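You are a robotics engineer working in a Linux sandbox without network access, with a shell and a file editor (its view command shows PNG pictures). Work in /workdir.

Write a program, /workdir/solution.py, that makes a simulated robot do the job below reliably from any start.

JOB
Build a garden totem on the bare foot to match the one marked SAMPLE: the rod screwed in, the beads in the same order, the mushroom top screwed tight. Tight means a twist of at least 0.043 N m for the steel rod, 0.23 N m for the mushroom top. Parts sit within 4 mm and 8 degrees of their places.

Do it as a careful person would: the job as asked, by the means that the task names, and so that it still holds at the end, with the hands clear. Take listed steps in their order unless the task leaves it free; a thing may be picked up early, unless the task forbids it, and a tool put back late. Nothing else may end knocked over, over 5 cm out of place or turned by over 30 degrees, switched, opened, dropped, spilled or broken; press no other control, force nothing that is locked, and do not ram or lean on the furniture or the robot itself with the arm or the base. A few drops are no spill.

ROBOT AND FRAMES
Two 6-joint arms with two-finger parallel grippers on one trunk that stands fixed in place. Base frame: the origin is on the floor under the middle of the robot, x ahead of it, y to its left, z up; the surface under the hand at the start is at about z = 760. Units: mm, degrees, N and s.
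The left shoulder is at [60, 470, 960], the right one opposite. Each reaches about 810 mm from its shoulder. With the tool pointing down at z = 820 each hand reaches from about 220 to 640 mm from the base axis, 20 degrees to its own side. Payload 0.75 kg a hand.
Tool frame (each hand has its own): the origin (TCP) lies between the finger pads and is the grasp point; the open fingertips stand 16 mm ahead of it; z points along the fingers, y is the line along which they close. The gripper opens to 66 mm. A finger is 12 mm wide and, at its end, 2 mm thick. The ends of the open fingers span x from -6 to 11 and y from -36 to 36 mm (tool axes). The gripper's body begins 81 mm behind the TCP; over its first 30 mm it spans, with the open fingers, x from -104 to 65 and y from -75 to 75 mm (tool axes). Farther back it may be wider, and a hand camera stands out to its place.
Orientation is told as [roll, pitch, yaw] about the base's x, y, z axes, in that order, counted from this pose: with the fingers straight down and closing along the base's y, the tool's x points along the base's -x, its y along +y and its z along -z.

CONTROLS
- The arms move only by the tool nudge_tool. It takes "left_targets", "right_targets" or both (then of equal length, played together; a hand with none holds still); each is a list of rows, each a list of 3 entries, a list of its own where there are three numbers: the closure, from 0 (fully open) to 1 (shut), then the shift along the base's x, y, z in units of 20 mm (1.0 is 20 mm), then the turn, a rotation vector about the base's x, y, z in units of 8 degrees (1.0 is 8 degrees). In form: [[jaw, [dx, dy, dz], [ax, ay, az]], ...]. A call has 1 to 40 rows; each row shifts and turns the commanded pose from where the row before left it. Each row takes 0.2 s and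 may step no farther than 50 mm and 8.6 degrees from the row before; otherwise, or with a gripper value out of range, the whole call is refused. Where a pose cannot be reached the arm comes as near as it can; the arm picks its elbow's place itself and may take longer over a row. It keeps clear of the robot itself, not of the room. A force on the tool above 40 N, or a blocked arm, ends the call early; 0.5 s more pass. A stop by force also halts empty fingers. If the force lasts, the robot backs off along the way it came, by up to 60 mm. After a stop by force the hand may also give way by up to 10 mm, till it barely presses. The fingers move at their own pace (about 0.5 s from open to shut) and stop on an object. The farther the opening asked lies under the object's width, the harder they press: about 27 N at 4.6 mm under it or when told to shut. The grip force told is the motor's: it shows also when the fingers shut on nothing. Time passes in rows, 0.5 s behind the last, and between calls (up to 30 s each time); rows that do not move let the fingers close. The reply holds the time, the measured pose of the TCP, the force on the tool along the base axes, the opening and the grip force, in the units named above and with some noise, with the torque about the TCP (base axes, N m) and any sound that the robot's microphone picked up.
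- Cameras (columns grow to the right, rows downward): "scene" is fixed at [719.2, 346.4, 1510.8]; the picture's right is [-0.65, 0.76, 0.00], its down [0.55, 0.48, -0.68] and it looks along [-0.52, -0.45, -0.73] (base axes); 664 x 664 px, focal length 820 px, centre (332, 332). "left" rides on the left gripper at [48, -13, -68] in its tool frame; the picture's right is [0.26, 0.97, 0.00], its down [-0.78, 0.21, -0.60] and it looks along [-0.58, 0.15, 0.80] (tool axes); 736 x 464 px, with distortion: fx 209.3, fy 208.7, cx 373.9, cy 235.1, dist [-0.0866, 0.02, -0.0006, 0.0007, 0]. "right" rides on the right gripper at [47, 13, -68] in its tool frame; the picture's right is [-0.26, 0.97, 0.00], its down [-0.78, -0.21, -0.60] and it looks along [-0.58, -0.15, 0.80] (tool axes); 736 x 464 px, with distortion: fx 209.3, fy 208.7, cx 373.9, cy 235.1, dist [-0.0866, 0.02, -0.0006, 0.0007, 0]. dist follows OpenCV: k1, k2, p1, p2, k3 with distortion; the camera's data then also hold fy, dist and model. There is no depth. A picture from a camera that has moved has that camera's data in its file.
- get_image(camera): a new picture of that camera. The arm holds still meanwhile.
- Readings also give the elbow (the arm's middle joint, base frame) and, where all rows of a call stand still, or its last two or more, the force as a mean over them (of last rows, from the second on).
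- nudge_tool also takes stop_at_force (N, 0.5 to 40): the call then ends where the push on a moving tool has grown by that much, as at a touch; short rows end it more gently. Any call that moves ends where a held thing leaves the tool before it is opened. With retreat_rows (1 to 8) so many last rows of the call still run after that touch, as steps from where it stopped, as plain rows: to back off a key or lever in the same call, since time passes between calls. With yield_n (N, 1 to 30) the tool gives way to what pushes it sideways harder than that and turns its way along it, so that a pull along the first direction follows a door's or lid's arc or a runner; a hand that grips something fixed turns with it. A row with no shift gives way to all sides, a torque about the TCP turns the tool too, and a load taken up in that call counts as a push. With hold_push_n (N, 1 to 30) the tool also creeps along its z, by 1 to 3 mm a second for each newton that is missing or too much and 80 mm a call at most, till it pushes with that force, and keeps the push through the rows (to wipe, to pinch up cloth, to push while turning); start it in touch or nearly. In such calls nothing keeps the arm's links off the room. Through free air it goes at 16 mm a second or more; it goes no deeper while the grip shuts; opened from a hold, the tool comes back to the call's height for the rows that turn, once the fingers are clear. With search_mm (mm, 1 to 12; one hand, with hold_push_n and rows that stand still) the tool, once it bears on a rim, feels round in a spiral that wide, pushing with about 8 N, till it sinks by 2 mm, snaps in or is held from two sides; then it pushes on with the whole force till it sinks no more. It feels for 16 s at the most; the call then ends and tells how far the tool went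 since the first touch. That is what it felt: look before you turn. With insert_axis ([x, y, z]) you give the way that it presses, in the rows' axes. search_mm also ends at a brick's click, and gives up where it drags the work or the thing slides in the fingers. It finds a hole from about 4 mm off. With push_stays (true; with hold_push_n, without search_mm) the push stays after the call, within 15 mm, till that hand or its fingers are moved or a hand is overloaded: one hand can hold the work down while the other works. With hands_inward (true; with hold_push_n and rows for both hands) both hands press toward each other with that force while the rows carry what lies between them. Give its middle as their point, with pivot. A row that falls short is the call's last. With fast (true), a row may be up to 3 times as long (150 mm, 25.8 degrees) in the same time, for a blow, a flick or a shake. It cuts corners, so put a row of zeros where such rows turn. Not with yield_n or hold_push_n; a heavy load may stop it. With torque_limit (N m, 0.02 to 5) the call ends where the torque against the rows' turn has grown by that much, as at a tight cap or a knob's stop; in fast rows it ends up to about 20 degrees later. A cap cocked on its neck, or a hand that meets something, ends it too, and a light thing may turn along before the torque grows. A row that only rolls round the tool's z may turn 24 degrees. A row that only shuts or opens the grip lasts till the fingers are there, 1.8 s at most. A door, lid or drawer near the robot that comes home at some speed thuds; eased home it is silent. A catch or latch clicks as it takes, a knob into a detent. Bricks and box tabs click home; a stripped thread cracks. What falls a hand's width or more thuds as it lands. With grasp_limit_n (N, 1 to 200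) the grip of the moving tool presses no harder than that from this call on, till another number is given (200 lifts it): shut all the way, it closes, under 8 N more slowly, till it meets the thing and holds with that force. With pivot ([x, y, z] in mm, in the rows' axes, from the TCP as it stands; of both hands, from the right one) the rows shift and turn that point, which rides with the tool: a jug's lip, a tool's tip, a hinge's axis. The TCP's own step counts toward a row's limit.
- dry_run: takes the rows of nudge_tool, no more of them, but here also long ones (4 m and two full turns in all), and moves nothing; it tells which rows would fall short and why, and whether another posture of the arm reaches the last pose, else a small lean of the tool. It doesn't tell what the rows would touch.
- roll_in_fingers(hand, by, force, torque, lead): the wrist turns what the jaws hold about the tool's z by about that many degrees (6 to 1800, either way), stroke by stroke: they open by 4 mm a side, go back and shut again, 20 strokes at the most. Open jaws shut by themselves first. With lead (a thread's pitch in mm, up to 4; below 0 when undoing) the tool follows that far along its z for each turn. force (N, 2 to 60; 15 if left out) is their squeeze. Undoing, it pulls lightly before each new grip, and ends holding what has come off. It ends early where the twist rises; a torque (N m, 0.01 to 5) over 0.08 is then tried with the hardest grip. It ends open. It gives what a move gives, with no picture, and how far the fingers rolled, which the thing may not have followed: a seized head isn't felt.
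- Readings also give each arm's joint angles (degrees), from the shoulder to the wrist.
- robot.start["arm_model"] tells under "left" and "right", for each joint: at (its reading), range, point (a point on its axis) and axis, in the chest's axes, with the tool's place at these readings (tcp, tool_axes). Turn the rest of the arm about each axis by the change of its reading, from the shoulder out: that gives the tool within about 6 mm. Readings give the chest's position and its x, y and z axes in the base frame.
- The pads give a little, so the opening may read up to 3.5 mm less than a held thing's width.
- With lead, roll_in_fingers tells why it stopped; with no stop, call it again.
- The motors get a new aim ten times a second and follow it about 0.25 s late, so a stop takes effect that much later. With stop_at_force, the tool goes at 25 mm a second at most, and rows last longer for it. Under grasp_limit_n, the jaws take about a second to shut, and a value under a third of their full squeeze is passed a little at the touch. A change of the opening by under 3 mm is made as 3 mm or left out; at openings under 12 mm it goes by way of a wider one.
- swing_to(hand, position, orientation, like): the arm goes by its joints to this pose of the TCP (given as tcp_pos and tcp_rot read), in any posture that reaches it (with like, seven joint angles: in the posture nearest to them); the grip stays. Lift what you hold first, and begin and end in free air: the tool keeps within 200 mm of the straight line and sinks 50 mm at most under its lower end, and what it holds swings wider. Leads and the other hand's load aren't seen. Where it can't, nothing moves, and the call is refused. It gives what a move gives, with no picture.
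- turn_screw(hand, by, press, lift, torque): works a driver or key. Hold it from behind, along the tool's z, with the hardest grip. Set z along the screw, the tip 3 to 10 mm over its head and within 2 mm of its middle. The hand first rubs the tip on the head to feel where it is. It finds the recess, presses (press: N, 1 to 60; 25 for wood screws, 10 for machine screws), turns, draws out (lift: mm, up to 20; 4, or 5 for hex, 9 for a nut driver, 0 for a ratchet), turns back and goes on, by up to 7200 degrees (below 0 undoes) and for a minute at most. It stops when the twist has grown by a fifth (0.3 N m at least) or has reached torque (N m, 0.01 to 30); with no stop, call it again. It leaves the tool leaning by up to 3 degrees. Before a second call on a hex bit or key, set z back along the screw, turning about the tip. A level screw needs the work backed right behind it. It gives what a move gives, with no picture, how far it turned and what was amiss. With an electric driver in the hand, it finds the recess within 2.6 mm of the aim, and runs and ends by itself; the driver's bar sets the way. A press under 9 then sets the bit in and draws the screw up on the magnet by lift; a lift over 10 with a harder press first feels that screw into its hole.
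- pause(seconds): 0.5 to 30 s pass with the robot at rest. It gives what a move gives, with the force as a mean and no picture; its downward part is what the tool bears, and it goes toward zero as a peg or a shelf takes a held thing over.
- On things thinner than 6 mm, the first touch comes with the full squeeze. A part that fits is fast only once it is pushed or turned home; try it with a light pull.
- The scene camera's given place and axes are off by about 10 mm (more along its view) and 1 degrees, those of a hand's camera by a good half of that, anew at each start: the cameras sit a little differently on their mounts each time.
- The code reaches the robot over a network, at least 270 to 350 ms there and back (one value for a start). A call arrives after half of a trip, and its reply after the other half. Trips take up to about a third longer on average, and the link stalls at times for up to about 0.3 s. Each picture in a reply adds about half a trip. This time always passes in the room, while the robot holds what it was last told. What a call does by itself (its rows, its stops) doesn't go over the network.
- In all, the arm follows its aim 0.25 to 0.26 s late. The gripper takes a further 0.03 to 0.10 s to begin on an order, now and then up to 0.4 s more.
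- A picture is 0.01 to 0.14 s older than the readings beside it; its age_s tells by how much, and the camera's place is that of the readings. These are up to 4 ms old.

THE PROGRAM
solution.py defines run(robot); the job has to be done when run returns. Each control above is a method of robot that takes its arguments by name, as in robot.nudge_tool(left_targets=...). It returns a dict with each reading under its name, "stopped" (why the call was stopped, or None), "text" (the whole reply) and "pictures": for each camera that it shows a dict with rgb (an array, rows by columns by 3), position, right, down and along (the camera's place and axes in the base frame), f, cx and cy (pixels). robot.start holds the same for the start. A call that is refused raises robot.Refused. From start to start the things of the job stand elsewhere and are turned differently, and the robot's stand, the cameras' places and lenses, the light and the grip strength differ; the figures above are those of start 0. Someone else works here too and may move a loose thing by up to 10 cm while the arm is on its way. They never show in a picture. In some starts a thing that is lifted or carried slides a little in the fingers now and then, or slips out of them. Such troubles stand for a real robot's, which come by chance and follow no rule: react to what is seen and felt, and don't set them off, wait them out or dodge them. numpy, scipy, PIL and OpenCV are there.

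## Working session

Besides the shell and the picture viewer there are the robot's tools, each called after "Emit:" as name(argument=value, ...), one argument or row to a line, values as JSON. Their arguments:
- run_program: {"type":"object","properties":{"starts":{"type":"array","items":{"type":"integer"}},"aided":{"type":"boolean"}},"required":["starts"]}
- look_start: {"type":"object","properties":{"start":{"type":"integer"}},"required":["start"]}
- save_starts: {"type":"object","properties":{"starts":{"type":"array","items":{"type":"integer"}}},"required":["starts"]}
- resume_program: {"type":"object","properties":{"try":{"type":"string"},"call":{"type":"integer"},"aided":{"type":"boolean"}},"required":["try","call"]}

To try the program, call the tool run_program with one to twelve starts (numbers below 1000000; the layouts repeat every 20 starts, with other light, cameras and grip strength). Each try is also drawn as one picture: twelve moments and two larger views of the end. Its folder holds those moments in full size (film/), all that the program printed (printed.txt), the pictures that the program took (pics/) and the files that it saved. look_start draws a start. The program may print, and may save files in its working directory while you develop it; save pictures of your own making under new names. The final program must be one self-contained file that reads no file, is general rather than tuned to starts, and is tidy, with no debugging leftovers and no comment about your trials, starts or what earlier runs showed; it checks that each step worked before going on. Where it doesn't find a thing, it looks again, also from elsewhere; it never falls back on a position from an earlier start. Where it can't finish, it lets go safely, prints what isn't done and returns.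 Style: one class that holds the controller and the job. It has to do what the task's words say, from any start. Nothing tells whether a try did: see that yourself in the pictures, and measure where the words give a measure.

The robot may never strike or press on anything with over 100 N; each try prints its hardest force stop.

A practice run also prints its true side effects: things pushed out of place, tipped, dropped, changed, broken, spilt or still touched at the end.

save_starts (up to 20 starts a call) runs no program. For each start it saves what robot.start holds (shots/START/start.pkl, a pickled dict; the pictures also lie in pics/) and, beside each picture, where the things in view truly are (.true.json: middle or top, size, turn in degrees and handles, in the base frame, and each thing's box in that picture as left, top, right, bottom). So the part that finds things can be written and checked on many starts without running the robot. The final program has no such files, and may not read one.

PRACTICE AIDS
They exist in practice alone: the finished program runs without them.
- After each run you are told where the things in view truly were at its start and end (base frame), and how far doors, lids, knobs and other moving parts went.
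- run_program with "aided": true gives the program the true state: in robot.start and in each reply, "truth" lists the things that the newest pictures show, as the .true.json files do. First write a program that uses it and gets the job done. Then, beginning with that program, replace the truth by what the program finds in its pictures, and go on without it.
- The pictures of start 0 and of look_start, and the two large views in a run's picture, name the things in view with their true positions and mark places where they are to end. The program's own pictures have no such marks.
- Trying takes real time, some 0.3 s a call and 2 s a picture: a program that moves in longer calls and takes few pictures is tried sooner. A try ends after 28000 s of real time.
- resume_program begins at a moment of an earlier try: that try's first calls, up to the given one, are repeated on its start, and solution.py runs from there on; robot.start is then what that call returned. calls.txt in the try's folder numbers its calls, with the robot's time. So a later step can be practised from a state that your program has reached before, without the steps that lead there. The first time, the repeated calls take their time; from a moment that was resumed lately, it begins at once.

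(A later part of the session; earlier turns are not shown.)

```bash
cd /workdir/src && ls -la && wc -l a_head.py b_cam.py c_parts.py d_room.py e_job.py dev.py && cat mk.py && cat dev.py
```

```text
total 383140
drwxr-xr-x 2 agent agent      4096 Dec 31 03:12 .
drwxr-xr-x 8 agent agent      4096 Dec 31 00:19 ..
-rw-r--r-- 1 agent agent      7907 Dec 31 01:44 a_head.py
-rw-r--r-- 1 agent agent     16754 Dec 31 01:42 b_cam.py
-rw-r--r-- 1 agent agent     16045 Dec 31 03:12 c_parts.py
-rw-r--r-- 1 agent agent 137569939 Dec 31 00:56 carveV.pkl
-rw-r--r-- 1 agent agent      7809 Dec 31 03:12 d_room.py
-rw-r--r-- 1 agent agent      7848 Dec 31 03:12 dev.py
-rw-r--r-- 1 agent agent     36840 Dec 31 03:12 e_job.py
-rw-r--r-- 1 agent agent       422 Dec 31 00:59 ed.py
-rw-r--r-- 1 agent agent       302 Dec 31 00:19 mk.py
-rw-r--r-- 1 agent agent        74 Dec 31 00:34 o1.txt
-rw-r--r-- 1 agent agent        74 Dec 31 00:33 o2.txt
-rw-r--r-- 1 agent agent      1249 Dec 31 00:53 p1.py
-rw-r--r-- 1 agent agent      1859 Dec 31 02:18 p2.py
-rw-r--r-- 1 agent agent     85355 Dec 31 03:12 sol.py
-rw-r--r-- 1 agent agent       383 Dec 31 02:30 st.py
-rw-r--r-- 1 agent agent     16306 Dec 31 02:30 state.py
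-rwxr-xr-x 1 agent agent       268 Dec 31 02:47 sumup.sh
-rw-r--r-- 1 agent agent 159874743 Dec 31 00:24 sviews.pkl
-rw-r--r-- 1 agent agent       463 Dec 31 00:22 t0.py
-rw-r--r-- 1 agent agent       865 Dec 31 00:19 t1.py
-rw-r--r-- 1 agent agent      2285 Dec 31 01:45 t10.py
-rw-r--r-- 1 agent agent       890 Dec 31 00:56 t11.py
-rw-r--r-- 1 agent agent      1087 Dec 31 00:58 t12.py
-rw-r--r-- 1 agent agent       739 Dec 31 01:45 t13.py
-rw-r--r-- 1 agent agent       513 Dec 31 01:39 t14.py
-rw-r--r-- 1 agent agent       548 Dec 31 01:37 t15.py
-rw-r--r-- 1 agent agent       632 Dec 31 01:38 t16.py
-rw-r--r-- 1 agent agent       909 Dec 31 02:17 t17.py
-rw-r--r-- 1 agent agent       376 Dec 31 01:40 t18.py
-rw-r--r-- 1 agent agent       470 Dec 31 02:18 t19.py
-rw-r--r-- 1 agent agent       319 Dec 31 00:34 t2.py
-rw-r--r-- 1 agent agent       529 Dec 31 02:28 t20.py
-rw-r--r-- 1 agent agent       668 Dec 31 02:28 t21.py
-rw-r--r-- 1 agent agent       621 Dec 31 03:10 t22.py
-rw-r--r-- 1 agent agent       926 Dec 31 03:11 t23.py
-rw-r--r-- 1 agent agent      1031 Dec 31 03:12 t24.py
-rw-r--r-- 1 agent agent      1830 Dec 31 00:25 t3.py
-rw-r--r-- 1 agent agent       392 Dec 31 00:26 t4.py
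-rw-r--r-- 1 agent agent      1621 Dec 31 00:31 t5.py
-rw-r--r-- 1 agent agent       895 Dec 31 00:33 t6.py
-rw-r--r-- 1 agent agent      1321 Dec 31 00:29 t7.py
-rw-r--r-- 1 agent agent      1535 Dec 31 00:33 t8.py
-rw-r--r-- 1 agent agent       625 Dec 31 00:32 t9.py
-rw-r--r-- 1 agent agent      4481 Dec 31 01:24 u.py
-rw-r--r-- 1 agent agent  94523482 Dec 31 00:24 views.pkl
-rw-r--r-- 1 agent agent      1440 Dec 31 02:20 x1.py
  210 a_head.py
  332 b_cam.py
  284 c_parts.py
  159 d_room.py
  686 e_job.py
  170 dev.py
 1841 total
import sys, glob
src=''.join(open(f).read() for f in sorted(glob.glob('/workdir/src/[a-z]_*.py')))
open('/workdir/src/sol.py','w').write(src)
if len(sys.argv)>1:
    extra=''.join(open('/workdir/src/'+f).read() for f in sys.argv[1:] if f!='final')
    open('/workdir/solution.py','w').write(src+extra)


# ---- development layer: logging only ----
import pickle, time, traceback, builtins
np.set_printoptions(suppress=True, linewidth=250, precision=1)
LOG = open("log.txt", "w")
STATE = None


class Proxy:
    def __init__(s, robot):
        s.r, s.n, s.truth, s.t, s.start, s.Refused, s.pics = robot, 0, {}, 0.0, robot.start, robot.Refused, 0
        s.note(robot.start)

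    def note(s, r):
        for t in r.get("truth", []):
            s.truth[t["name"]] = dict(t, n=s.n)
        s.t = r.get("t", s.t)

    def __getattr__(s, name):
        def call(**kw):
            r = getattr(s.r, name)(**kw)
            s.n += 1
            s.note(r)
            ex = [l for l in r["text"].split("\n") if not l.startswith(("left_", "right_", "chest", "t:", "taken", "left joints", "right joints", "truth"))]
            if ex:
                say("   #", ex)
            return r
        return call


def say(*a):
    builtins.print("%4d %5.0f" % (PROXY.n, PROXY.t), *a, file=LOG, flush=True)


def print(*a):
    say("PRINT", *a)
    builtins.print(PROXY.n, *a)


def brief(x):
    if isinstance(x, Record):
        if hasattr(x, "name"): return x.name
        if hasattr(x, "hand"): return x.hand
        if hasattr(x, "rgb"): return "view"
        if hasattr(x, "sweep"): return "plan(%s %d)" % (x.arm.hand, x.angle / DEG)
        if hasattr(x, "place"): return "pose(%s z%s%s)" % (x.place, x.axes[:, 2].round(2).tolist(), " q%.2f" % x.quality if hasattr(x, "quality") else "")
        return "rec"
    if isinstance(x, np.ndarray): return str(x) if x.ndim == 1 else "M"
    if isinstance(x, tuple): return "(" + ", ".join(map(brief, x)) + ")"
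    if isinstance(x, (float, np.floating)): return "%.2f" % x
    return str(x)


class Dev(TotemBuilder):
    views = []

    def frame(s):
        T = s.robot.truth
        if "totem board" not in T: return None
        if not hasattr(s, "fr"):
            f = T["totem board"]; B = about_z(np.radians(f["yaw"] + 90))
            s.fr = np.array(f["centre"]) * FLAT + B @ [30, 0, 0] + 770 * Z, B
        return s.fr

    def true(s, name):
        t = s.robot.truth.get(name); fr = s.frame()
        return None if not (t and fr) else Record(p=(np.array(t["centre"]) - fr[0]) @ fr[1], tilt=t.get("tilt", 0), yaw=t.get("yaw", 0), age=s.robot.n - t["n"])

    def tell(s, name):
        t = s.true(name)
        return "-" if not t else "%s t%d y%d%s" % (t.p, t.tilt, t.yaw, " (old)" if t.age else "")

    def look(s, arm):
        t0 = time.process_time(); v = super().look(arm); tool = s.tool(arm)
        out = []
        for name, pose in v.found.items():
            t = s.true(name)
            out.append("%s %s t%d/%s q%.2f" % (name[:2], pose.place - t.p if t else pose.place, np.arccos(min(1, pose.axes[2, 2])) / DEG, t.tilt if t else "?", pose.quality))
        say("  look", arm.hand, "q%.2f" % v.quality, "at", tool.place, "dq", arm.model[:6] / DEG, "foot", s.foot[:2], "cpu %.1f" % (time.process_time() - t0), "|", "; ".join(out))
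        if arm.part:
            say("     held", arm.part.name, "est", posed(arm.held.place, tool), "t%d" % (np.arccos(abs((tool.axes @ arm.held.axes)[2, 2])) / DEG), "true", s.tell(arm.part.name), "foot", s.tell("bare totem foot"), "w", s.reading(arm, "grip_width"))
        s.views.append(dict(n=s.robot.n, hand=arm.hand, eye=v.eye, axes=v.axes, white=v.white, quality=v.quality, tool=vars(tool), mount=(arm.mount.eye, arm.mount.axes), lens=(v.focal, v.middle, v.dist),
                            opening=float(s.reading(arm, "grip_width")), part=arm.part and arm.part.name, held=arm.part and vars(arm.held), built=list(s.built), foot=s.foot,
                            truth={k: vars(s.true(k)) for k in s.robot.truth if s.true(k)}, poses={k: vars(p) for k, p in s.poses.items()}))
        return v

    def check_hold(s, arm):
        before = arm.held; r = super().check_hold(arm)
        if arm.held is not before:
            say("     hold changed", brief(before), "->", brief(arm.held), "est", posed(arm.held.place, s.tool(arm)))
        return r

    def check_length(s, arm, axes):
        before = arm.held; r = super().check_length(arm, axes)
        say("     length felt", arm.held.place - before.place)
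        return r

    def stroke(s, plan, part, height, force, push, **k):
        y0 = s.true(part.name); r = super().stroke(plan, part, height, force, push, **k); y1 = s.true(part.name)
        say("  stroke h%.1f f%d" % (height, force), r, "Tz %.2f" % s.tz, "turn", y0 and round((y0.yaw - y1.yaw + 30) % 360 - 30), s.tell(part.name), "foot", s.tell("bare totem foot"), "Fz", s.fz)
        return r

    def sweep(s, plan, orientations, height, **k):
        super().sweep(plan, orientations, height, **k)
        if k: s.fz, s.tz = s.reading(plan.arm, "wrist_force"), s.reading(plan.arm, "wrist_torque")[2]

    def plan_grasp(s, part, pose):
        g = super().plan_grasp(part, pose)
        say("  grasp", part.name, g.arm.hand, "pose", brief(pose), "true", s.tell(part.name), "q", joints_for(g.arm, g.place, g.axes) / DEG, "lean %d" % (upright_grip(part, pinched(pose, g))[0] / DEG), "lack %.1f ease %.1f" % (g.lack, g.ease))
        return g

    def sink(s, arm, place, axes, depths):
        s.shorts = []; inner = s.slide
        def slide(a, p, *r, **k):
            inner(a, p, *r, **k); s.shorts.append("%.1f/%d" % (s.tool(a).place[2] - p[2], s.reading(a, "wrist_force")[2]))
        s.slide = slide
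        try: super().sink(arm, place, axes, depths)
        finally: del s.slide; say("     sink", *s.shorts)

    def touch_down(s, arm, axes, depth):
        r = super().touch_down(arm, axes, depth)
        say("  touch got %.1f" % r, "end", posed(lower_end(arm.part, arm.held), s.tool(arm)), "true", s.tell(arm.part.name), "foot", s.tell("bare totem foot"))
        return r

    def set_jaws(s, arm, opening, force=FULL_GRIP):
        super().set_jaws(arm, opening, force)

    def attempt(s, step, *parts):
        s.saved[s.robot.n] = pickle.dumps(dict(arms=[{**vars(a), "part": a.part and a.part.name, "mount": Record(**{**vars(a.mount), "rgb": None})} for a in s.arms], poses=s.poses, built=s.built, foot=s.foot,
                                               last_spots=s.last_spots, order=[b.name for b in s.order or []], fr=s.frame()))
        say("== STEP", step.__name__, *map(brief, parts))
        return super().attempt(step, *parts)


def traced(name):
    inner = getattr(Dev, name)
    def outer(s, *a, **k):
        try:
            r = inner(s, *a, **k)
        except Exception as e:
            say(" ", name, *map(brief, a), "RAISED", e); raise
        part = next((x for x in a if isinstance(x, Record) and hasattr(x, "name")), None)
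        say(" ", name, *map(brief, a), "->", brief(r), "| true " + s.tell(part.name) if part else "")
        return r
    outer.__name__ = name
    setattr(Dev, name, outer)


for _name in ("approach", "pick_up", "sight", "set_down", "let_go", "spare_thread", "begin_strokes", "recover", "lock_on", "view_spot"):
    traced(_name)


def run(robot):
    global PROXY
    PROXY = Proxy(robot)
    b = Dev.__new__(Dev) if STATE else Dev(PROXY); b.saved = {}
    try:
        if STATE:
            st = pickle.loads(STATE[0]); PROXY.n = STATE[1]; b.robot, b.reply, b.arms = PROXY, PROXY.start, [Record(), Record()]
            for a, d in zip(b.arms, st.pop("arms")):
                vars(a).update(d); a.part = a.part and PARTS[a.part]; a.command = None
            vars(b).update(st); b.order = [PARTS[n] for n in b.order]
            steps = b.steps; b.steps = lambda: itertools.islice(steps(), STATE[2], None)
        b.build()
        say("END", *[(n, b.tell(n)) for n in PARTS])
    except Exception:
        say(traceback.format_exc()); builtins.print(traceback.format_exc()[-600:])
    finally:
        pickle.dump((b.views, b.saved), open("views.pkl", "wb"))
```

```bash
cd /workdir/src && cat a_head.py && cat b_cam.py
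```

```text
"""Builds the garden totem: the rod screwed in, the beads as on the sample, the top screwed tight.

Lengths are in mm and angles in radians. Things are placed in the board's frame: its origin lies on
the board under the middle of the foot's cleats, z points up and the sample stands toward -y.
"""
import itertools
from types import SimpleNamespace as Record

import cv2
import numpy as np
from scipy.spatial import ConvexHull
from scipy.spatial.transform import Rotation

DEG = np.pi / 180
X, Y, Z = np.eye(3)
FLAT = X + Y

# The arms: two links and a wrist whose three axes meet.
SHOULDER = {"left": np.array([60.0, 470, 960]), "right": np.array([60.0, -470, 960])}
UPPER_ARM, ELBOW_BEND, FOREARM, HAND, LONGEST_SPAN = 305.9, 11.25 * DEG, 300.0, 200.0, 595.0
JOINT_MIN = np.array([-110, -60, 31, -160, 14, -168]) * DEG
JOINT_MAX = np.array([110, 68.5, 150, 160, 120, 168]) * DEG
JOINT_JERK = np.array([0.08, 0.1, 0.15, 0.18, 0.18, 0.2]) * DEG  # scatter of a stop, by friction
DOWN = np.diag([-1.0, 1.0, -1.0])
FULL_OPENING, FULL_GRIP = 66.0, 200.0
GRIP_POINT = np.array([3.0, 0, 7])  # where the pads hold best, in the tool's frame
TURNING_POINT = GRIP_POINT * Z

# The board and what is fixed on it.
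BOARD_LEVEL, BOARD_THICKNESS = 770.0, 10.0
BOARD_MIN, BOARD_MAX = np.array([-140.0, -235]), np.array([80.0, 235])
HOLDER, SAMPLE = np.array([-10.0, -85, 0]), np.array([32.0, -185, 0])
FOOT_HEIGHT, SAMPLE_HEIGHT = 30.0, 192.0
ROD_LENGTH, ROD_LEAD_IN, ROD_THREAD = 144.0, 3.0, 7.0
TOP_LEAD_IN, TOP_THREAD = 7.0, 5.0
ROD_TIP = FOOT_HEIGHT + ROD_LENGTH - ROD_LEAD_IN - ROD_THREAD
PITCH = 1.25
ROD_TWIST, TOP_TWIST = 0.043, 0.23

# Colours of upward faces against the grey of the foot, and the shade on upright faces.
PAINT = {"paper": (1.13, 0.99, 0.79), "wood": (1.13, 0.91, 0.65), "label": (1.3, 1.32, 1.35),
         "stone": (1, 1, 1), "brown": (0.85, 0.66, 0.54), "hole": (0.35, 0.35, 0.35), None: (1, 1, 1)}
SHADE = np.array([0.58, 0.54, 0.46])
TONE_SPREAD = np.array([0.35, 0.2, 0.08])


# Geometry

def unit(v):
    return v / np.maximum(np.linalg.norm(v, axis=-1, keepdims=True), 1e-9)


def turn(vector):
    return Rotation.from_rotvec(vector).as_matrix()


def turn_vector(matrix):
    return Rotation.from_matrix(matrix).as_rotvec()


def about_y(angle):
    c, s = np.cos(angle), np.sin(angle)
    return np.array([[c, 0, s], [0, 1, 0], [-s, 0, c]])


def about_z(angle):
    c, s = np.cos(angle), np.sin(angle)
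    return np.array([[c, -s, 0], [s, c, 0], [0, 0, 1]])


def heading(v):
    return np.arctan2(v[..., 1], v[..., 0])


def wrap(angle):
    return (angle + np.pi) % (2 * np.pi) - np.pi


def tilt_to(axis):
    """The shortest turn that takes z onto the axis."""
    way = heading(axis)
    return about_z(way) @ about_y(np.arccos(np.clip(axis[2], -1, 1))) @ about_z(-way)


def leaning(azimuth, lean):
    """Tool axes with the fingers down, leaning toward the azimuth, the camera's side underneath."""
    return about_z(azimuth) @ about_y(-lean) @ DOWN


def circle(count):
    angle = np.arange(count) * 2 * np.pi / count
    return np.stack([np.cos(angle), np.sin(angle), 0 * angle], 1)


def box(xs, ys, zs):
    return np.array(list(itertools.product(xs, ys, zs)), float)


def lathe(profile, count=36):
    """Corners of a turned shape whose profile is given as (radius, height) pairs."""
    widen = 2 / (1 + np.cos(np.pi / count))
    return np.concatenate([circle(count) * radius * widen + Z * z for radius, z in profile])


def posed(points, pose):
    return pose.place + points @ pose.axes.T


def upright_at(place):
    return Record(place=place, axes=np.eye(3))


def tilt_between(a, b):
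    return np.arccos(np.clip(a @ b, -1, 1))


def over_board(points, margin=0.0):
    return ((points[..., :2] > BOARD_MIN - margin) & (points[..., :2] < BOARD_MAX + margin)).all(-1)


# Kinematics

def forward(hand, q):
    """Tool position, tool axes and Jacobian in the base frame."""
    waist = about_z(q[0])
    forearm = waist @ about_y(q[1] + q[2])
    rolled = forearm @ about_z(q[3])
    axes = rolled @ about_y(q[4]) @ about_z(q[5])
    elbow = SHOULDER[hand] + UPPER_ARM * (waist @ about_y(q[1] + ELBOW_BEND))[:, 2]
    wrist = elbow + FOREARM * forearm[:, 2]
    tcp = wrist + HAND * axes[:, 2]
    hinges = np.array([Z, waist[:, 1], waist[:, 1], forearm[:, 2], rolled[:, 1], axes[:, 2]])
    levers = tcp - np.array([SHOULDER[hand], SHOULDER[hand], elbow, wrist, wrist, wrist])
    return tcp, axes, np.c_[np.cross(hinges, levers), hinges].T


def inverse(hand, tcp, axes):
    """Joint angles with the elbow up; out of reach, the arm is stretched toward the pose."""
    wrist = tcp - HAND * axes[:, 2] - SHOULDER[hand]
    out, span = np.hypot(*wrist[:2]), np.linalg.norm(wrist)
    cosine = (UPPER_ARM ** 2 + span ** 2 - FOREARM ** 2) / (2 * UPPER_ARM * span)
    upper = np.arctan2(out, wrist[2]) - np.arccos(np.clip(cosine, -1, 1))
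    fore = np.arctan2(out - UPPER_ARM * np.sin(upper), wrist[2] - UPPER_ARM * np.cos(upper))
    rest = (about_z(heading(wrist)) @ about_y(fore)).T @ axes
    return np.array([heading(wrist), upper - ELBOW_BEND, fore - upper + ELBOW_BEND, heading(rest[:, 2]),
                     np.arccos(np.clip(rest[2, 2], -1, 1)), np.arctan2(rest[2, 1], -rest[2, 0])])


def true_pose(hand, model, q):
    """The tool's pose in the board's frame. The model holds six joint offsets and the board's place and turn."""
    tcp, axes, _ = forward(hand, q + model[:6])
    board = about_z(model[9])
    return Record(place=(tcp - model[6:9]) @ board, axes=board.T @ axes)


def joints_for(arm, place, axes):
    board = about_z(arm.model[9])
    return inverse(arm.hand, arm.model[6:9] + board @ place, board @ axes) - arm.model[:6]


def in_range(q, slack=0.0):
    return bool(((q > JOINT_MIN - slack) & (q < JOINT_MAX + slack)).all())


def shoulder_of(arm):
    return (SHOULDER[arm.hand] - arm.model[6:9]) @ about_z(arm.model[9])


def within_reach(arm, place, axes):
    """The place, drawn level toward the shoulder as far as the arm's length asks."""
    wrist = place - HAND * axes[:, 2] - shoulder_of(arm)
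    excess = np.hypot(*wrist[:2]) - np.sqrt(max(LONGEST_SPAN ** 2 - wrist[2] ** 2, 0))
    return place - unit(wrist * FLAT) * max(excess, 0)


def dead_band(q):
    """How far each joint's command lies from its angle at rest: the middle (sag) and half the width."""
    fore = FOREARM * np.sin(q[1] + q[2])
    out = UPPER_ARM * np.sin(q[1] + ELBOW_BEND) + fore
    return (np.array([0, -0.00256 * out, -0.0015 * fore, 0, -0.1, 0]) * DEG,
            np.array([0.14, 0.1 + 0.00157 * out, 0.45, 0.15, 0.2, 0.2]) * DEG)


def fewest_joints(jacobian, miss):
    """The joint step that takes out a miss best, given that each joint that moves stops a little off."""
    choices = []
    for used in itertools.product((0, 1), repeat=6):
        columns = jacobian * used
        step = np.linalg.solve(columns.T @ columns + 30 * np.eye(6), columns.T @ miss)
        step = np.sign(step) * used * np.maximum(np.abs(step), 1.5 * JOINT_JERK)
        choices.append((((miss - jacobian @ step) ** 2).sum() + ((columns * JOINT_JERK) ** 2).sum(), step))
    return min(choices, key=lambda choice: choice[0])[1]


def read_pose(reply, hand):
    axes = Rotation.from_euler("xyz", reply[hand + "_tcp_rot"], degrees=True).as_matrix() @ DOWN
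    return np.array(reply[hand + "_tcp_pos"], float), axes


def read_joints(reply, hand):
    """The six joint angles, sharpened by the finer reading of the tool's pose."""
    side = -1 if hand == "left" else 1
    q = np.radians(reply[hand + "_joint angles"])[[0, 1, 3, 4, 5, 6]] * [side, 1, 1, side, 1, side]
    tcp, axes = read_pose(reply, hand)
    place, frame, jacobian = forward(hand, q)
    weighted = jacobian.T * np.repeat([1 / 150 ** 2, 1], 3)
    miss = np.r_[tcp - place, turn_vector(axes @ frame.T)]
    return q + np.linalg.solve(weighted @ jacobian + np.eye(6), weighted @ miss)


# Cameras and edges

def make_view(picture):
    left, _, right = np.linalg.svd(np.array([picture[k] for k in ("right", "down", "along")], float).T)
    return Record(eye=np.array(picture["position"], float), axes=left @ right,
                  focal=np.array([picture["f"], picture.get("fy", picture["f"])]),
                  middle=np.array([picture["cx"], picture["cy"]]) - 0.5,
                  dist=np.array(picture.get("dist", [0] * 5), float),
                  rgb=picture["rgb"].astype(np.float32))


def placed(view, eye, axes):
    return Record(**{**vars(view), "eye": eye, "axes": axes})


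def shifted(view, step):
    return placed(view, view.eye + step[:3], turn(step[3:6]) @ view.axes)


def relative(view, origin, axes):
    """The same view, told in the frame that has this origin and these axes."""
    return placed(view, (view.eye - origin) @ axes, axes.T @ view.axes)


def lens(view, points):
    """Pixels of points given in the camera's own axes."""
    depth = np.maximum(points[..., 2], 1e-3)
    x, y = points[..., 0] / depth, points[..., 1] / depth
    k1, k2, p1, p2, k3 = view.dist
    r = np.minimum(x * x + y * y, 25.0)
    gain = 1 + r * (k1 + r * (k2 + r * k3))
    bent = [x * gain + 2 * p1 * x * y + p2 * (r + 2 * x * x), y * gain + p1 * (r + 2 * y * y) + 2 * p2 * x * y]
    return np.stack(bent, -1) * view.focal + view.middle


def project(view, points):
    return lens(view, (points - view.eye) @ view.axes)


def rays(view, pixels):
    way = np.c_[(pixels - view.middle) / view.focal, np.ones(len(pixels))]
    for _ in range(8):
        r = (way[:, :2] ** 2).sum(1, keepdims=True)
        way[:, :2] -= (lens(view, way) - pixels) / view.focal / (1 + r * (3 * view.dist[0] + 5 * view.dist[1] * r))
    return unit(way @ view.axes.T)


def in_picture(view, pixels, border=3):
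    return ((pixels > border) & (pixels < np.array(view.rgb.shape[1::-1]) - 1 - border)).all(-1)


def pick_up_colours(image, pixels):
    flat = pixels.reshape(len(pixels), -1, 2).astype(np.float32)
    found = cv2.remap(image, flat, None, cv2.INTER_LINEAR, borderMode=cv2.BORDER_REPLICATE)
    return found.reshape(pixels.shape[:-1] + image.shape[2:])


def tone(colour):
    """Brightness, redness against blue and greenness, all as logarithms."""
    red, green, blue = np.moveaxis(np.log(np.maximum(colour, 0) + 0.08), -1, 0)
    return np.stack([(red + green + blue) / 3, red - blue, green - (red + blue) / 2], -1)


def alike(tone_a, tone_b, sharpness=0.5):
    return np.exp(-sharpness * (((tone_a - tone_b) / TONE_SPREAD) ** 2).sum(-1))


def solid(corners, paint=None, sunk=0.0, edged=True):
    """A convex body. It shows through what lies less than `sunk` before it."""
    hull = ConvexHull(corners)
    face, k = np.nonzero(hull.neighbors > np.arange(len(hull.neighbors))[:, None])
    middle = corners.mean(0)
    return Record(ends=corners[np.stack([hull.simplices[face, (k + 1) % 3], hull.simplices[face, (k + 2) % 3]])],
                  sides=hull.equations[np.stack([face, hull.neighbors[face, k]])],
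                  walls=np.unique(hull.equations.round(5), axis=0), paint=paint, sunk=sunk, edged=edged,
                  corners=corners, middle=middle, radius=np.linalg.norm(corners - middle, axis=1).max())


def cast(solids, eye, ways):
    """For each ray, the index of the first solid it meets (or -1) and how much that face looks up."""
    nearest, which, upward = np.full(len(ways), np.inf), np.full(len(ways), -1), np.ones(len(ways))
    for index, body in enumerate(solids):
        toward = body.middle - eye
        near = np.nonzero(toward @ toward - np.maximum(ways @ toward, 0) ** 2 < body.radius ** 2)[0]
        if not len(near):
            continue
        rate = ways[near] @ body.walls[:, :3].T
        depth = -(body.walls @ np.r_[eye, 1]) / np.where(np.abs(rate) < 1e-9, 1e-9, rate)
        entering = np.where(rate < 0, depth, -np.inf)
        enter, leave = entering.max(1), np.where(rate >= 0, depth, np.inf).min(1)
        hit = (enter < leave) & (enter > 0) & (enter - body.sunk < nearest[near])
        nearest[near[hit]], which[near[hit]] = enter[hit] - body.sunk, index
        upward[near[hit]] = body.walls[entering.argmax(1)[hit], 2]
    return which, upward


def edges_at(view, points, outward, **more):
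    """Those outline points that lie in the picture, with their pixels and outward normals there."""
    pixels = project(view, points)
    along = unit(project(view, points + 0.05 * np.cross(unit(points - view.eye), outward)) - pixels)
    normals = along[:, ::-1] * [1, -1]
    normals *= np.sign(((project(view, points + 0.05 * outward) - pixels) * normals).sum(1))[:, None]
    seen = in_picture(view, pixels) & ((points - view.eye) @ view.axes[:, 2] > 10)
    return subset(Record(points=points, pixels=pixels, normals=normals, **more), seen)


def subset(edges, keep):
    return Record(**{name: value[keep] for name, value in vars(edges).items()})


def outline(solids, view, gap=3.0):
    """Points, `gap` pixels apart, on the visible outlines, with the colours expected on both sides."""
    points, outward, owner = [], [], []
    for index, body in enumerate(solids):
        facing = body.sides @ np.r_[view.eye, 1] > 0
        start, end = body.ends[:, (facing[0] != facing[1]) & body.edged]
        toward = (start + end) / 2 - view.eye
        across = np.cross(end - start, toward)
        size = np.linalg.norm(across, axis=1) / np.maximum((toward ** 2).sum(1), 900) * view.focal[0] / gap
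        passed = np.r_[0, np.cumsum(size)]
        marks = np.arange(0.5, passed[-1])
        k = np.searchsorted(passed, marks) - 1
        points.append(start[k] + ((marks - passed[k]) / size[k])[:, None] * (end - start)[k])
        outward.append(unit(across[k]) * np.sign(((points[-1] - body.middle) * across[k]).sum(1))[:, None])
        owner += [index] * len(k)
    edges = edges_at(view, np.concatenate(points), np.concatenate(outward), owner=np.array(owner, int))
    (inner, inner_up), (outer, outer_up), (beyond, _) = (
        cast(solids, view.eye, rays(view, edges.pixels + step * edges.normals)) for step in (-0.8, 0.8, 2.5))
    paints = np.array([PAINT[body.paint] for body in solids] + [PAINT[None]], float)
    edges.inside, edges.outside = (paints[which] * (SHADE + (1 - SHADE) * np.clip(up, 0, 1)[:, None])
                                   for which, up in ((inner, inner_up), (outer, outer_up)))
    edges.behind = outer
    return subset(edges, (inner == edges.owner) & (outer != inner) & (outer == beyond))


def cross_sections(image, edges, reach):
    """The picture across each edge point, in half pixels from `reach` + 2 inside to as far outside."""
    line = edges.pixels[:, None] + np.arange(-reach - 2, reach + 2.1, 0.5)[:, None] * edges.normals[:, None]
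    along = edges.normals[:, None, ::-1] * [1, -1]
    return sum(pick_up_colours(image, line + k * along) for k in (-1, 0, 1)) / 3


def slopes(sections):
    return (sections[:, 4:] + 2 * sections[:, 3:-1] - 2 * sections[:, 1:-3] - sections[:, :-4]) / 4


def best_steps(slope, full, trust):
    """Offsets and weights of the four likeliest steps in each cross section."""
    before, here, after = slope[:, 1:-3], slope[:, 2:-2], slope[:, 3:-1]
    offsets = (np.arange(here.shape[1]) - (here.shape[1] - 1) / 2) / 2
    offsets = offsets + np.clip((before - after) / np.minimum(before + after - 2 * here, -1e-9), -1, 1) / 4
    weights = np.where((here >= before) & (here > after), np.clip(here / full, 0, 1) * trust, 0)
    order = np.argsort(-weights, 1)[:, :4]
    return np.take_along_axis(offsets, order, 1), np.take_along_axis(weights, order, 1)


def fit_edges(edges, steps, pixels_for, state, prior, blurs):
    """Moves the state so that the edge points meet their steps; returns it, its covariance, the weights."""
    offsets, strengths = steps
    rows, probe = np.arange(len(offsets)), 1e-3 * np.sqrt(np.diag(prior))
    firmness = np.linalg.inv(prior)

    def offset_for(x):
        return ((pixels_for(x) - edges.pixels) * edges.normals).sum(1)

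    def match(now, blur):
        misses = offsets - now[:, None]
        weights = strengths / (1 + (misses / blur) ** 2) ** 2
        best = weights.argmax(1)
        return misses[rows, best], weights[rows, best]

    for blur in blurs:
        now = offset_for(state)
        jacobian = np.stack([offset_for(state + step) - now for step in np.diag(probe)], 1) / probe
        miss, weight = match(now, blur)
        weighted = jacobian.T * weight / max(blur, 1.0) ** 2
        covariance = np.linalg.inv(weighted @ jacobian + firmness)
        state = state + covariance @ (weighted @ miss - firmness @ state)
    return state, covariance, match(offset_for(state), 1.0)[1]


FIT_STAGES = ((8, (4, 3, 2, 1.5)), (3, (1.2, 0.8, 0.6, 0.6)))  # reach and blurs, in pixels


# The fingers

def finger_corners(opening, back=-22.0):
    """Both fingers in the tool's frame, from their tips to z = back."""
    share = (16 - back) / 38
    tip = box((-1.0, 8.8), (0.05, 1.95), (16,))
    root = tip + share * (box((-14.4, 16.6), (3.7, 18.4), (-22,)) - tip)
    finger = np.r_[tip, root] + Y * opening / 2
    return finger, finger * [1, -1, 1]


def find_mount(view, opening):
    """Corrects a view, told in the tool's frame, by where the dark fingers show in it."""
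    fingers = [solid(corners) for corners in finger_corners(opening)]
    light = view.rgb.max(-1)

    def finger_edges(step):
        found = outline(fingers, shifted(view, step))
        return subset(found, (found.points[:, 2] > -20) & (found.behind < 0))

    some = subset(finger_edges(np.zeros(6)), slice(None, None, 4))
    shifts = box(*[np.arange(-15, 15.1, 1.5)] * 3)
    soft = np.clip(cv2.GaussianBlur(light, (0, 0), 1.5), 50, 110)
    pixels = project(view, some.points - shifts[:, None])
    contrast = pick_up_colours(soft, pixels + 3 * some.normals) - pick_up_colours(soft, pixels - 3 * some.normals)
    state = np.r_[shifts[contrast.mean(1).argmax()], 0, 0, 0]
    for reach, blurs in FIT_STAGES:
        edges = finger_edges(state)
        sections = cross_sections(light, edges, reach)
        steps = best_steps(slopes(sections), 20, np.clip((100 - sections[:, :-8]) / 40, 0, 1))
        state = fit_edges(edges, steps, lambda x: project(shifted(view, x), edges.points), state,
                          np.diag(np.repeat([6, 0.006], 3) ** 2), blurs)[0]
    return shifted(view, state)


# The board

def board_solids():
    """The foot's four solids first, then the board's wood, then the rest."""
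    rounded = np.concatenate([corner + lathe([(2.4, 0), (2.4, 15.6), (1.7, 17.3), (0.6, 18)], 8)
                              for corner in box((-37.5, 37.5), (-37.5, 37.5), (0,))])
    disc = lathe([(32, 18), (32, FOOT_HEIGHT - 0.2)])
    stack = lathe([(25, FOOT_HEIGHT), (26, 65), (25, 180), (12, SAMPLE_HEIGHT)], 16)
    solids = [solid(rounded, "stone"), solid(disc, "stone"),
              solid(lathe([(32, FOOT_HEIGHT - 0.2), (32, FOOT_HEIGHT)]), "stone", 0.5),
              solid(lathe([(4.35, 28.2), (4.35, 28.3)], 20), "hole", 5),
              solid(box(*zip(BOARD_MIN, BOARD_MAX), (-BOARD_THICKNESS, 0)), "wood"),
              solid(box((-400, 500), (-500, 500), (-20, -BOARD_THICKNESS)), "paper", edged=False),
              solid(box((-40.2, -15.9), (-228, -142.2), (0, 0.3)), "label"),
              solid(rounded + SAMPLE, "stone"), solid(disc + SAMPLE, "stone"), solid(stack + SAMPLE, edged=False),
              solid(box((-12.6, 12.6), (-12.6, 12.6), (0, 30)) + HOLDER, "brown")]
    for corner in box((-1, 1), (-1, 1), (1,)):
        solids += [solid(box((13.1, 51), (41, 51), (0, 6.2)) * corner, "brown"),
                   solid(box((41, 51), (13.1, 41), (0, 6.2)) * corner, "brown")]
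    return solids


BOARD, FOOT_SOLIDS, WOOD, SAMPLE_STACK = board_solids(), 4, 4, 9
ROD_SOCKETS = [BOARD[1].corners, BOARD[10].corners]


def measure_white(view):
    """The colour of the foot's grey in this picture, judged by the board's wood; None if little shows."""
    pixels = box(range(4, view.rgb.shape[1], 8), range(4, view.rgb.shape[0], 8), (0,))[:, :2]
    colours = pick_up_colours(view.rgb, pixels)[cast(BOARD, view.eye, rays(view, pixels))[0] == WOOD]
    red, green, blue = colours.T
    wood = colours[(red > 90) & (red > 1.2 * blue) & (red < 1.6 * green)]
    return np.median(wood, 0) / PAINT["wood"] if len(wood) > 40 else None


def board_edges(view, solids, gap=3.0, contrast=0.08):
    edges = outline(solids, view, gap)
    known = np.array([body.paint is not None for body in solids] + [False])[edges.behind]
    return subset(edges, known & (np.abs(edges.inside - edges.outside).max(1) > contrast))


def guess_board_poses(view, count=4):
    """Likely places and turns of the board, for a view told in the base frame."""
    cell, reach = 4.0, 32
    xs, ys = np.arange(60, 900, cell), np.arange(-600, 600, cell)
    ground = box(xs, ys, (BOARD_LEVEL + 10,)).reshape(len(xs), len(ys), 3)
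    pixels = project(view, ground)
    colours = pick_up_colours(cv2.GaussianBlur(view.rgb, (0, 0), 0.8), pixels)
    seen = in_picture(view, pixels) & (colours.max(-1) > 60)
    redness = np.where(seen, tone(colours / 170)[..., 1], np.median(tone(colours[seen] / 170)[:, 1]))
    patch = box(*[np.arange(-reach, reach + 1) * cell] * 2, (0,))
    ring = (np.linalg.norm(patch, axis=1) < 75).reshape(2 * reach + 1, -1)
    scores = []
    for yaw in np.arange(0, 90, 7.5) * DEG:
        paints = cast(BOARD[:WOOD + 1] + BOARD[-8:], 2000 * Z, unit(patch @ about_z(yaw) - 2000 * Z))[0]
        stone = (paints < FOOT_SOLIDS).reshape(ring.shape)
        pattern = (stone[ring].mean() - stone) * ring
        scores.append(cv2.filter2D(np.clip(redness, *np.percentile(redness[seen], [2, 80])), -1, pattern))
    best, yaws, guesses = np.max(scores, 0), np.argmax(scores, 0) * 7.5 * DEG, []
    for _ in range(count):
        spot = np.unravel_index(best.argmax(), best.shape)
        guesses += [np.r_[ground[spot][:2], BOARD_LEVEL, wrap(yaws[spot] + k * np.pi / 2)] for k in range(4)]
        best[np.linalg.norm(ground - ground[spot], axis=-1) < 60] = -np.inf
    return guesses


def search_board(view, rounds=6):
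    """A rough correction of a view that may be some degrees off, by random trials, and its merit."""
    edges = board_edges(view, BOARD, 4, 0.2)
    if len(edges.points) < 30:
        return np.zeros(6), 0.0
    inside, outside = tone(edges.inside), tone(edges.outside)
    tones = tone(cv2.GaussianBlur(view.rgb, (0, 0), 1.5) / view.white).astype(np.float32)
    chance, spread = np.random.default_rng(0), np.repeat([8, 0.06], 3)
    trials = chance.normal(size=(200 * rounds, 6)) * spread
    for _ in range(rounds):
        pixels = lens(view, (edges.points - view.eye - trials[:, None, :3]) @ (turn(trials[:, 3:]) @ view.axes))
        inner, outer = (pick_up_colours(tones, pixels + step * edges.normals) for step in (-3, 3))
        agreement = (alike(inner, inside, 0.25) * alike(outer, outside, 0.25)
                     - alike(inner, outside, 0.25) * alike(outer, inside, 0.25))
        merit = agreement.mean(1) - 0.002 * ((trials / spread) ** 2).sum(1)
        best = trials[np.argsort(-merit)[:25]]
        scatter = np.cov(best.T) * 0.4 + np.diag((spread * 0.05) ** 2)
        trials = np.r_[best, best[chance.integers(0, 12, 300)] + chance.multivariate_normal(np.zeros(6), scatter, 300)]
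    return best[0], merit.max()


def fit_board(view, solids, step, prior):
    """Fits the view's correction (six numbers) and the loose foot's shift and turn in its cleats (three)."""
    state, covariance, weights = np.r_[step, 0, 0, 0], prior, np.zeros(0)

    def pixels_for(x):
        on_foot = (edges.owner < FOOT_SOLIDS)[:, None]
        return project(shifted(view, x), np.where(on_foot, edges.points @ about_z(-x[8]) + x[6:] * FLAT, edges.points))

    for reach, blurs in FIT_STAGES:
        edges = board_edges(shifted(view, state), solids)
        if len(edges.points) < 10:
            break
        edges.pixels = pixels_for(state)
        sections = cross_sections(view.rgb, edges, reach) / view.white
        change = edges.outside - edges.inside
        change = unit(change - 0.7 * change.mean(1, keepdims=True))
        change -= 0.5 * change.mean(1, keepdims=True)
        tones = tone(sections)
        trust = (alike(tones[:, :-8], tone(edges.inside)[:, None], 0.25)
                 * alike(tones[:, 8:], tone(edges.outside)[:, None], 0.25))
        steps = best_steps(slopes((sections * change[:, None]).sum(-1)), 0.03, trust)
        state, covariance, weights = fit_edges(edges, steps, pixels_for, state, prior, blurs)
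        weights = weights[np.median(sections.max(-1), 1) > 0.35]
    return state, covariance, weights.sum() / (len(weights) + 40)
```

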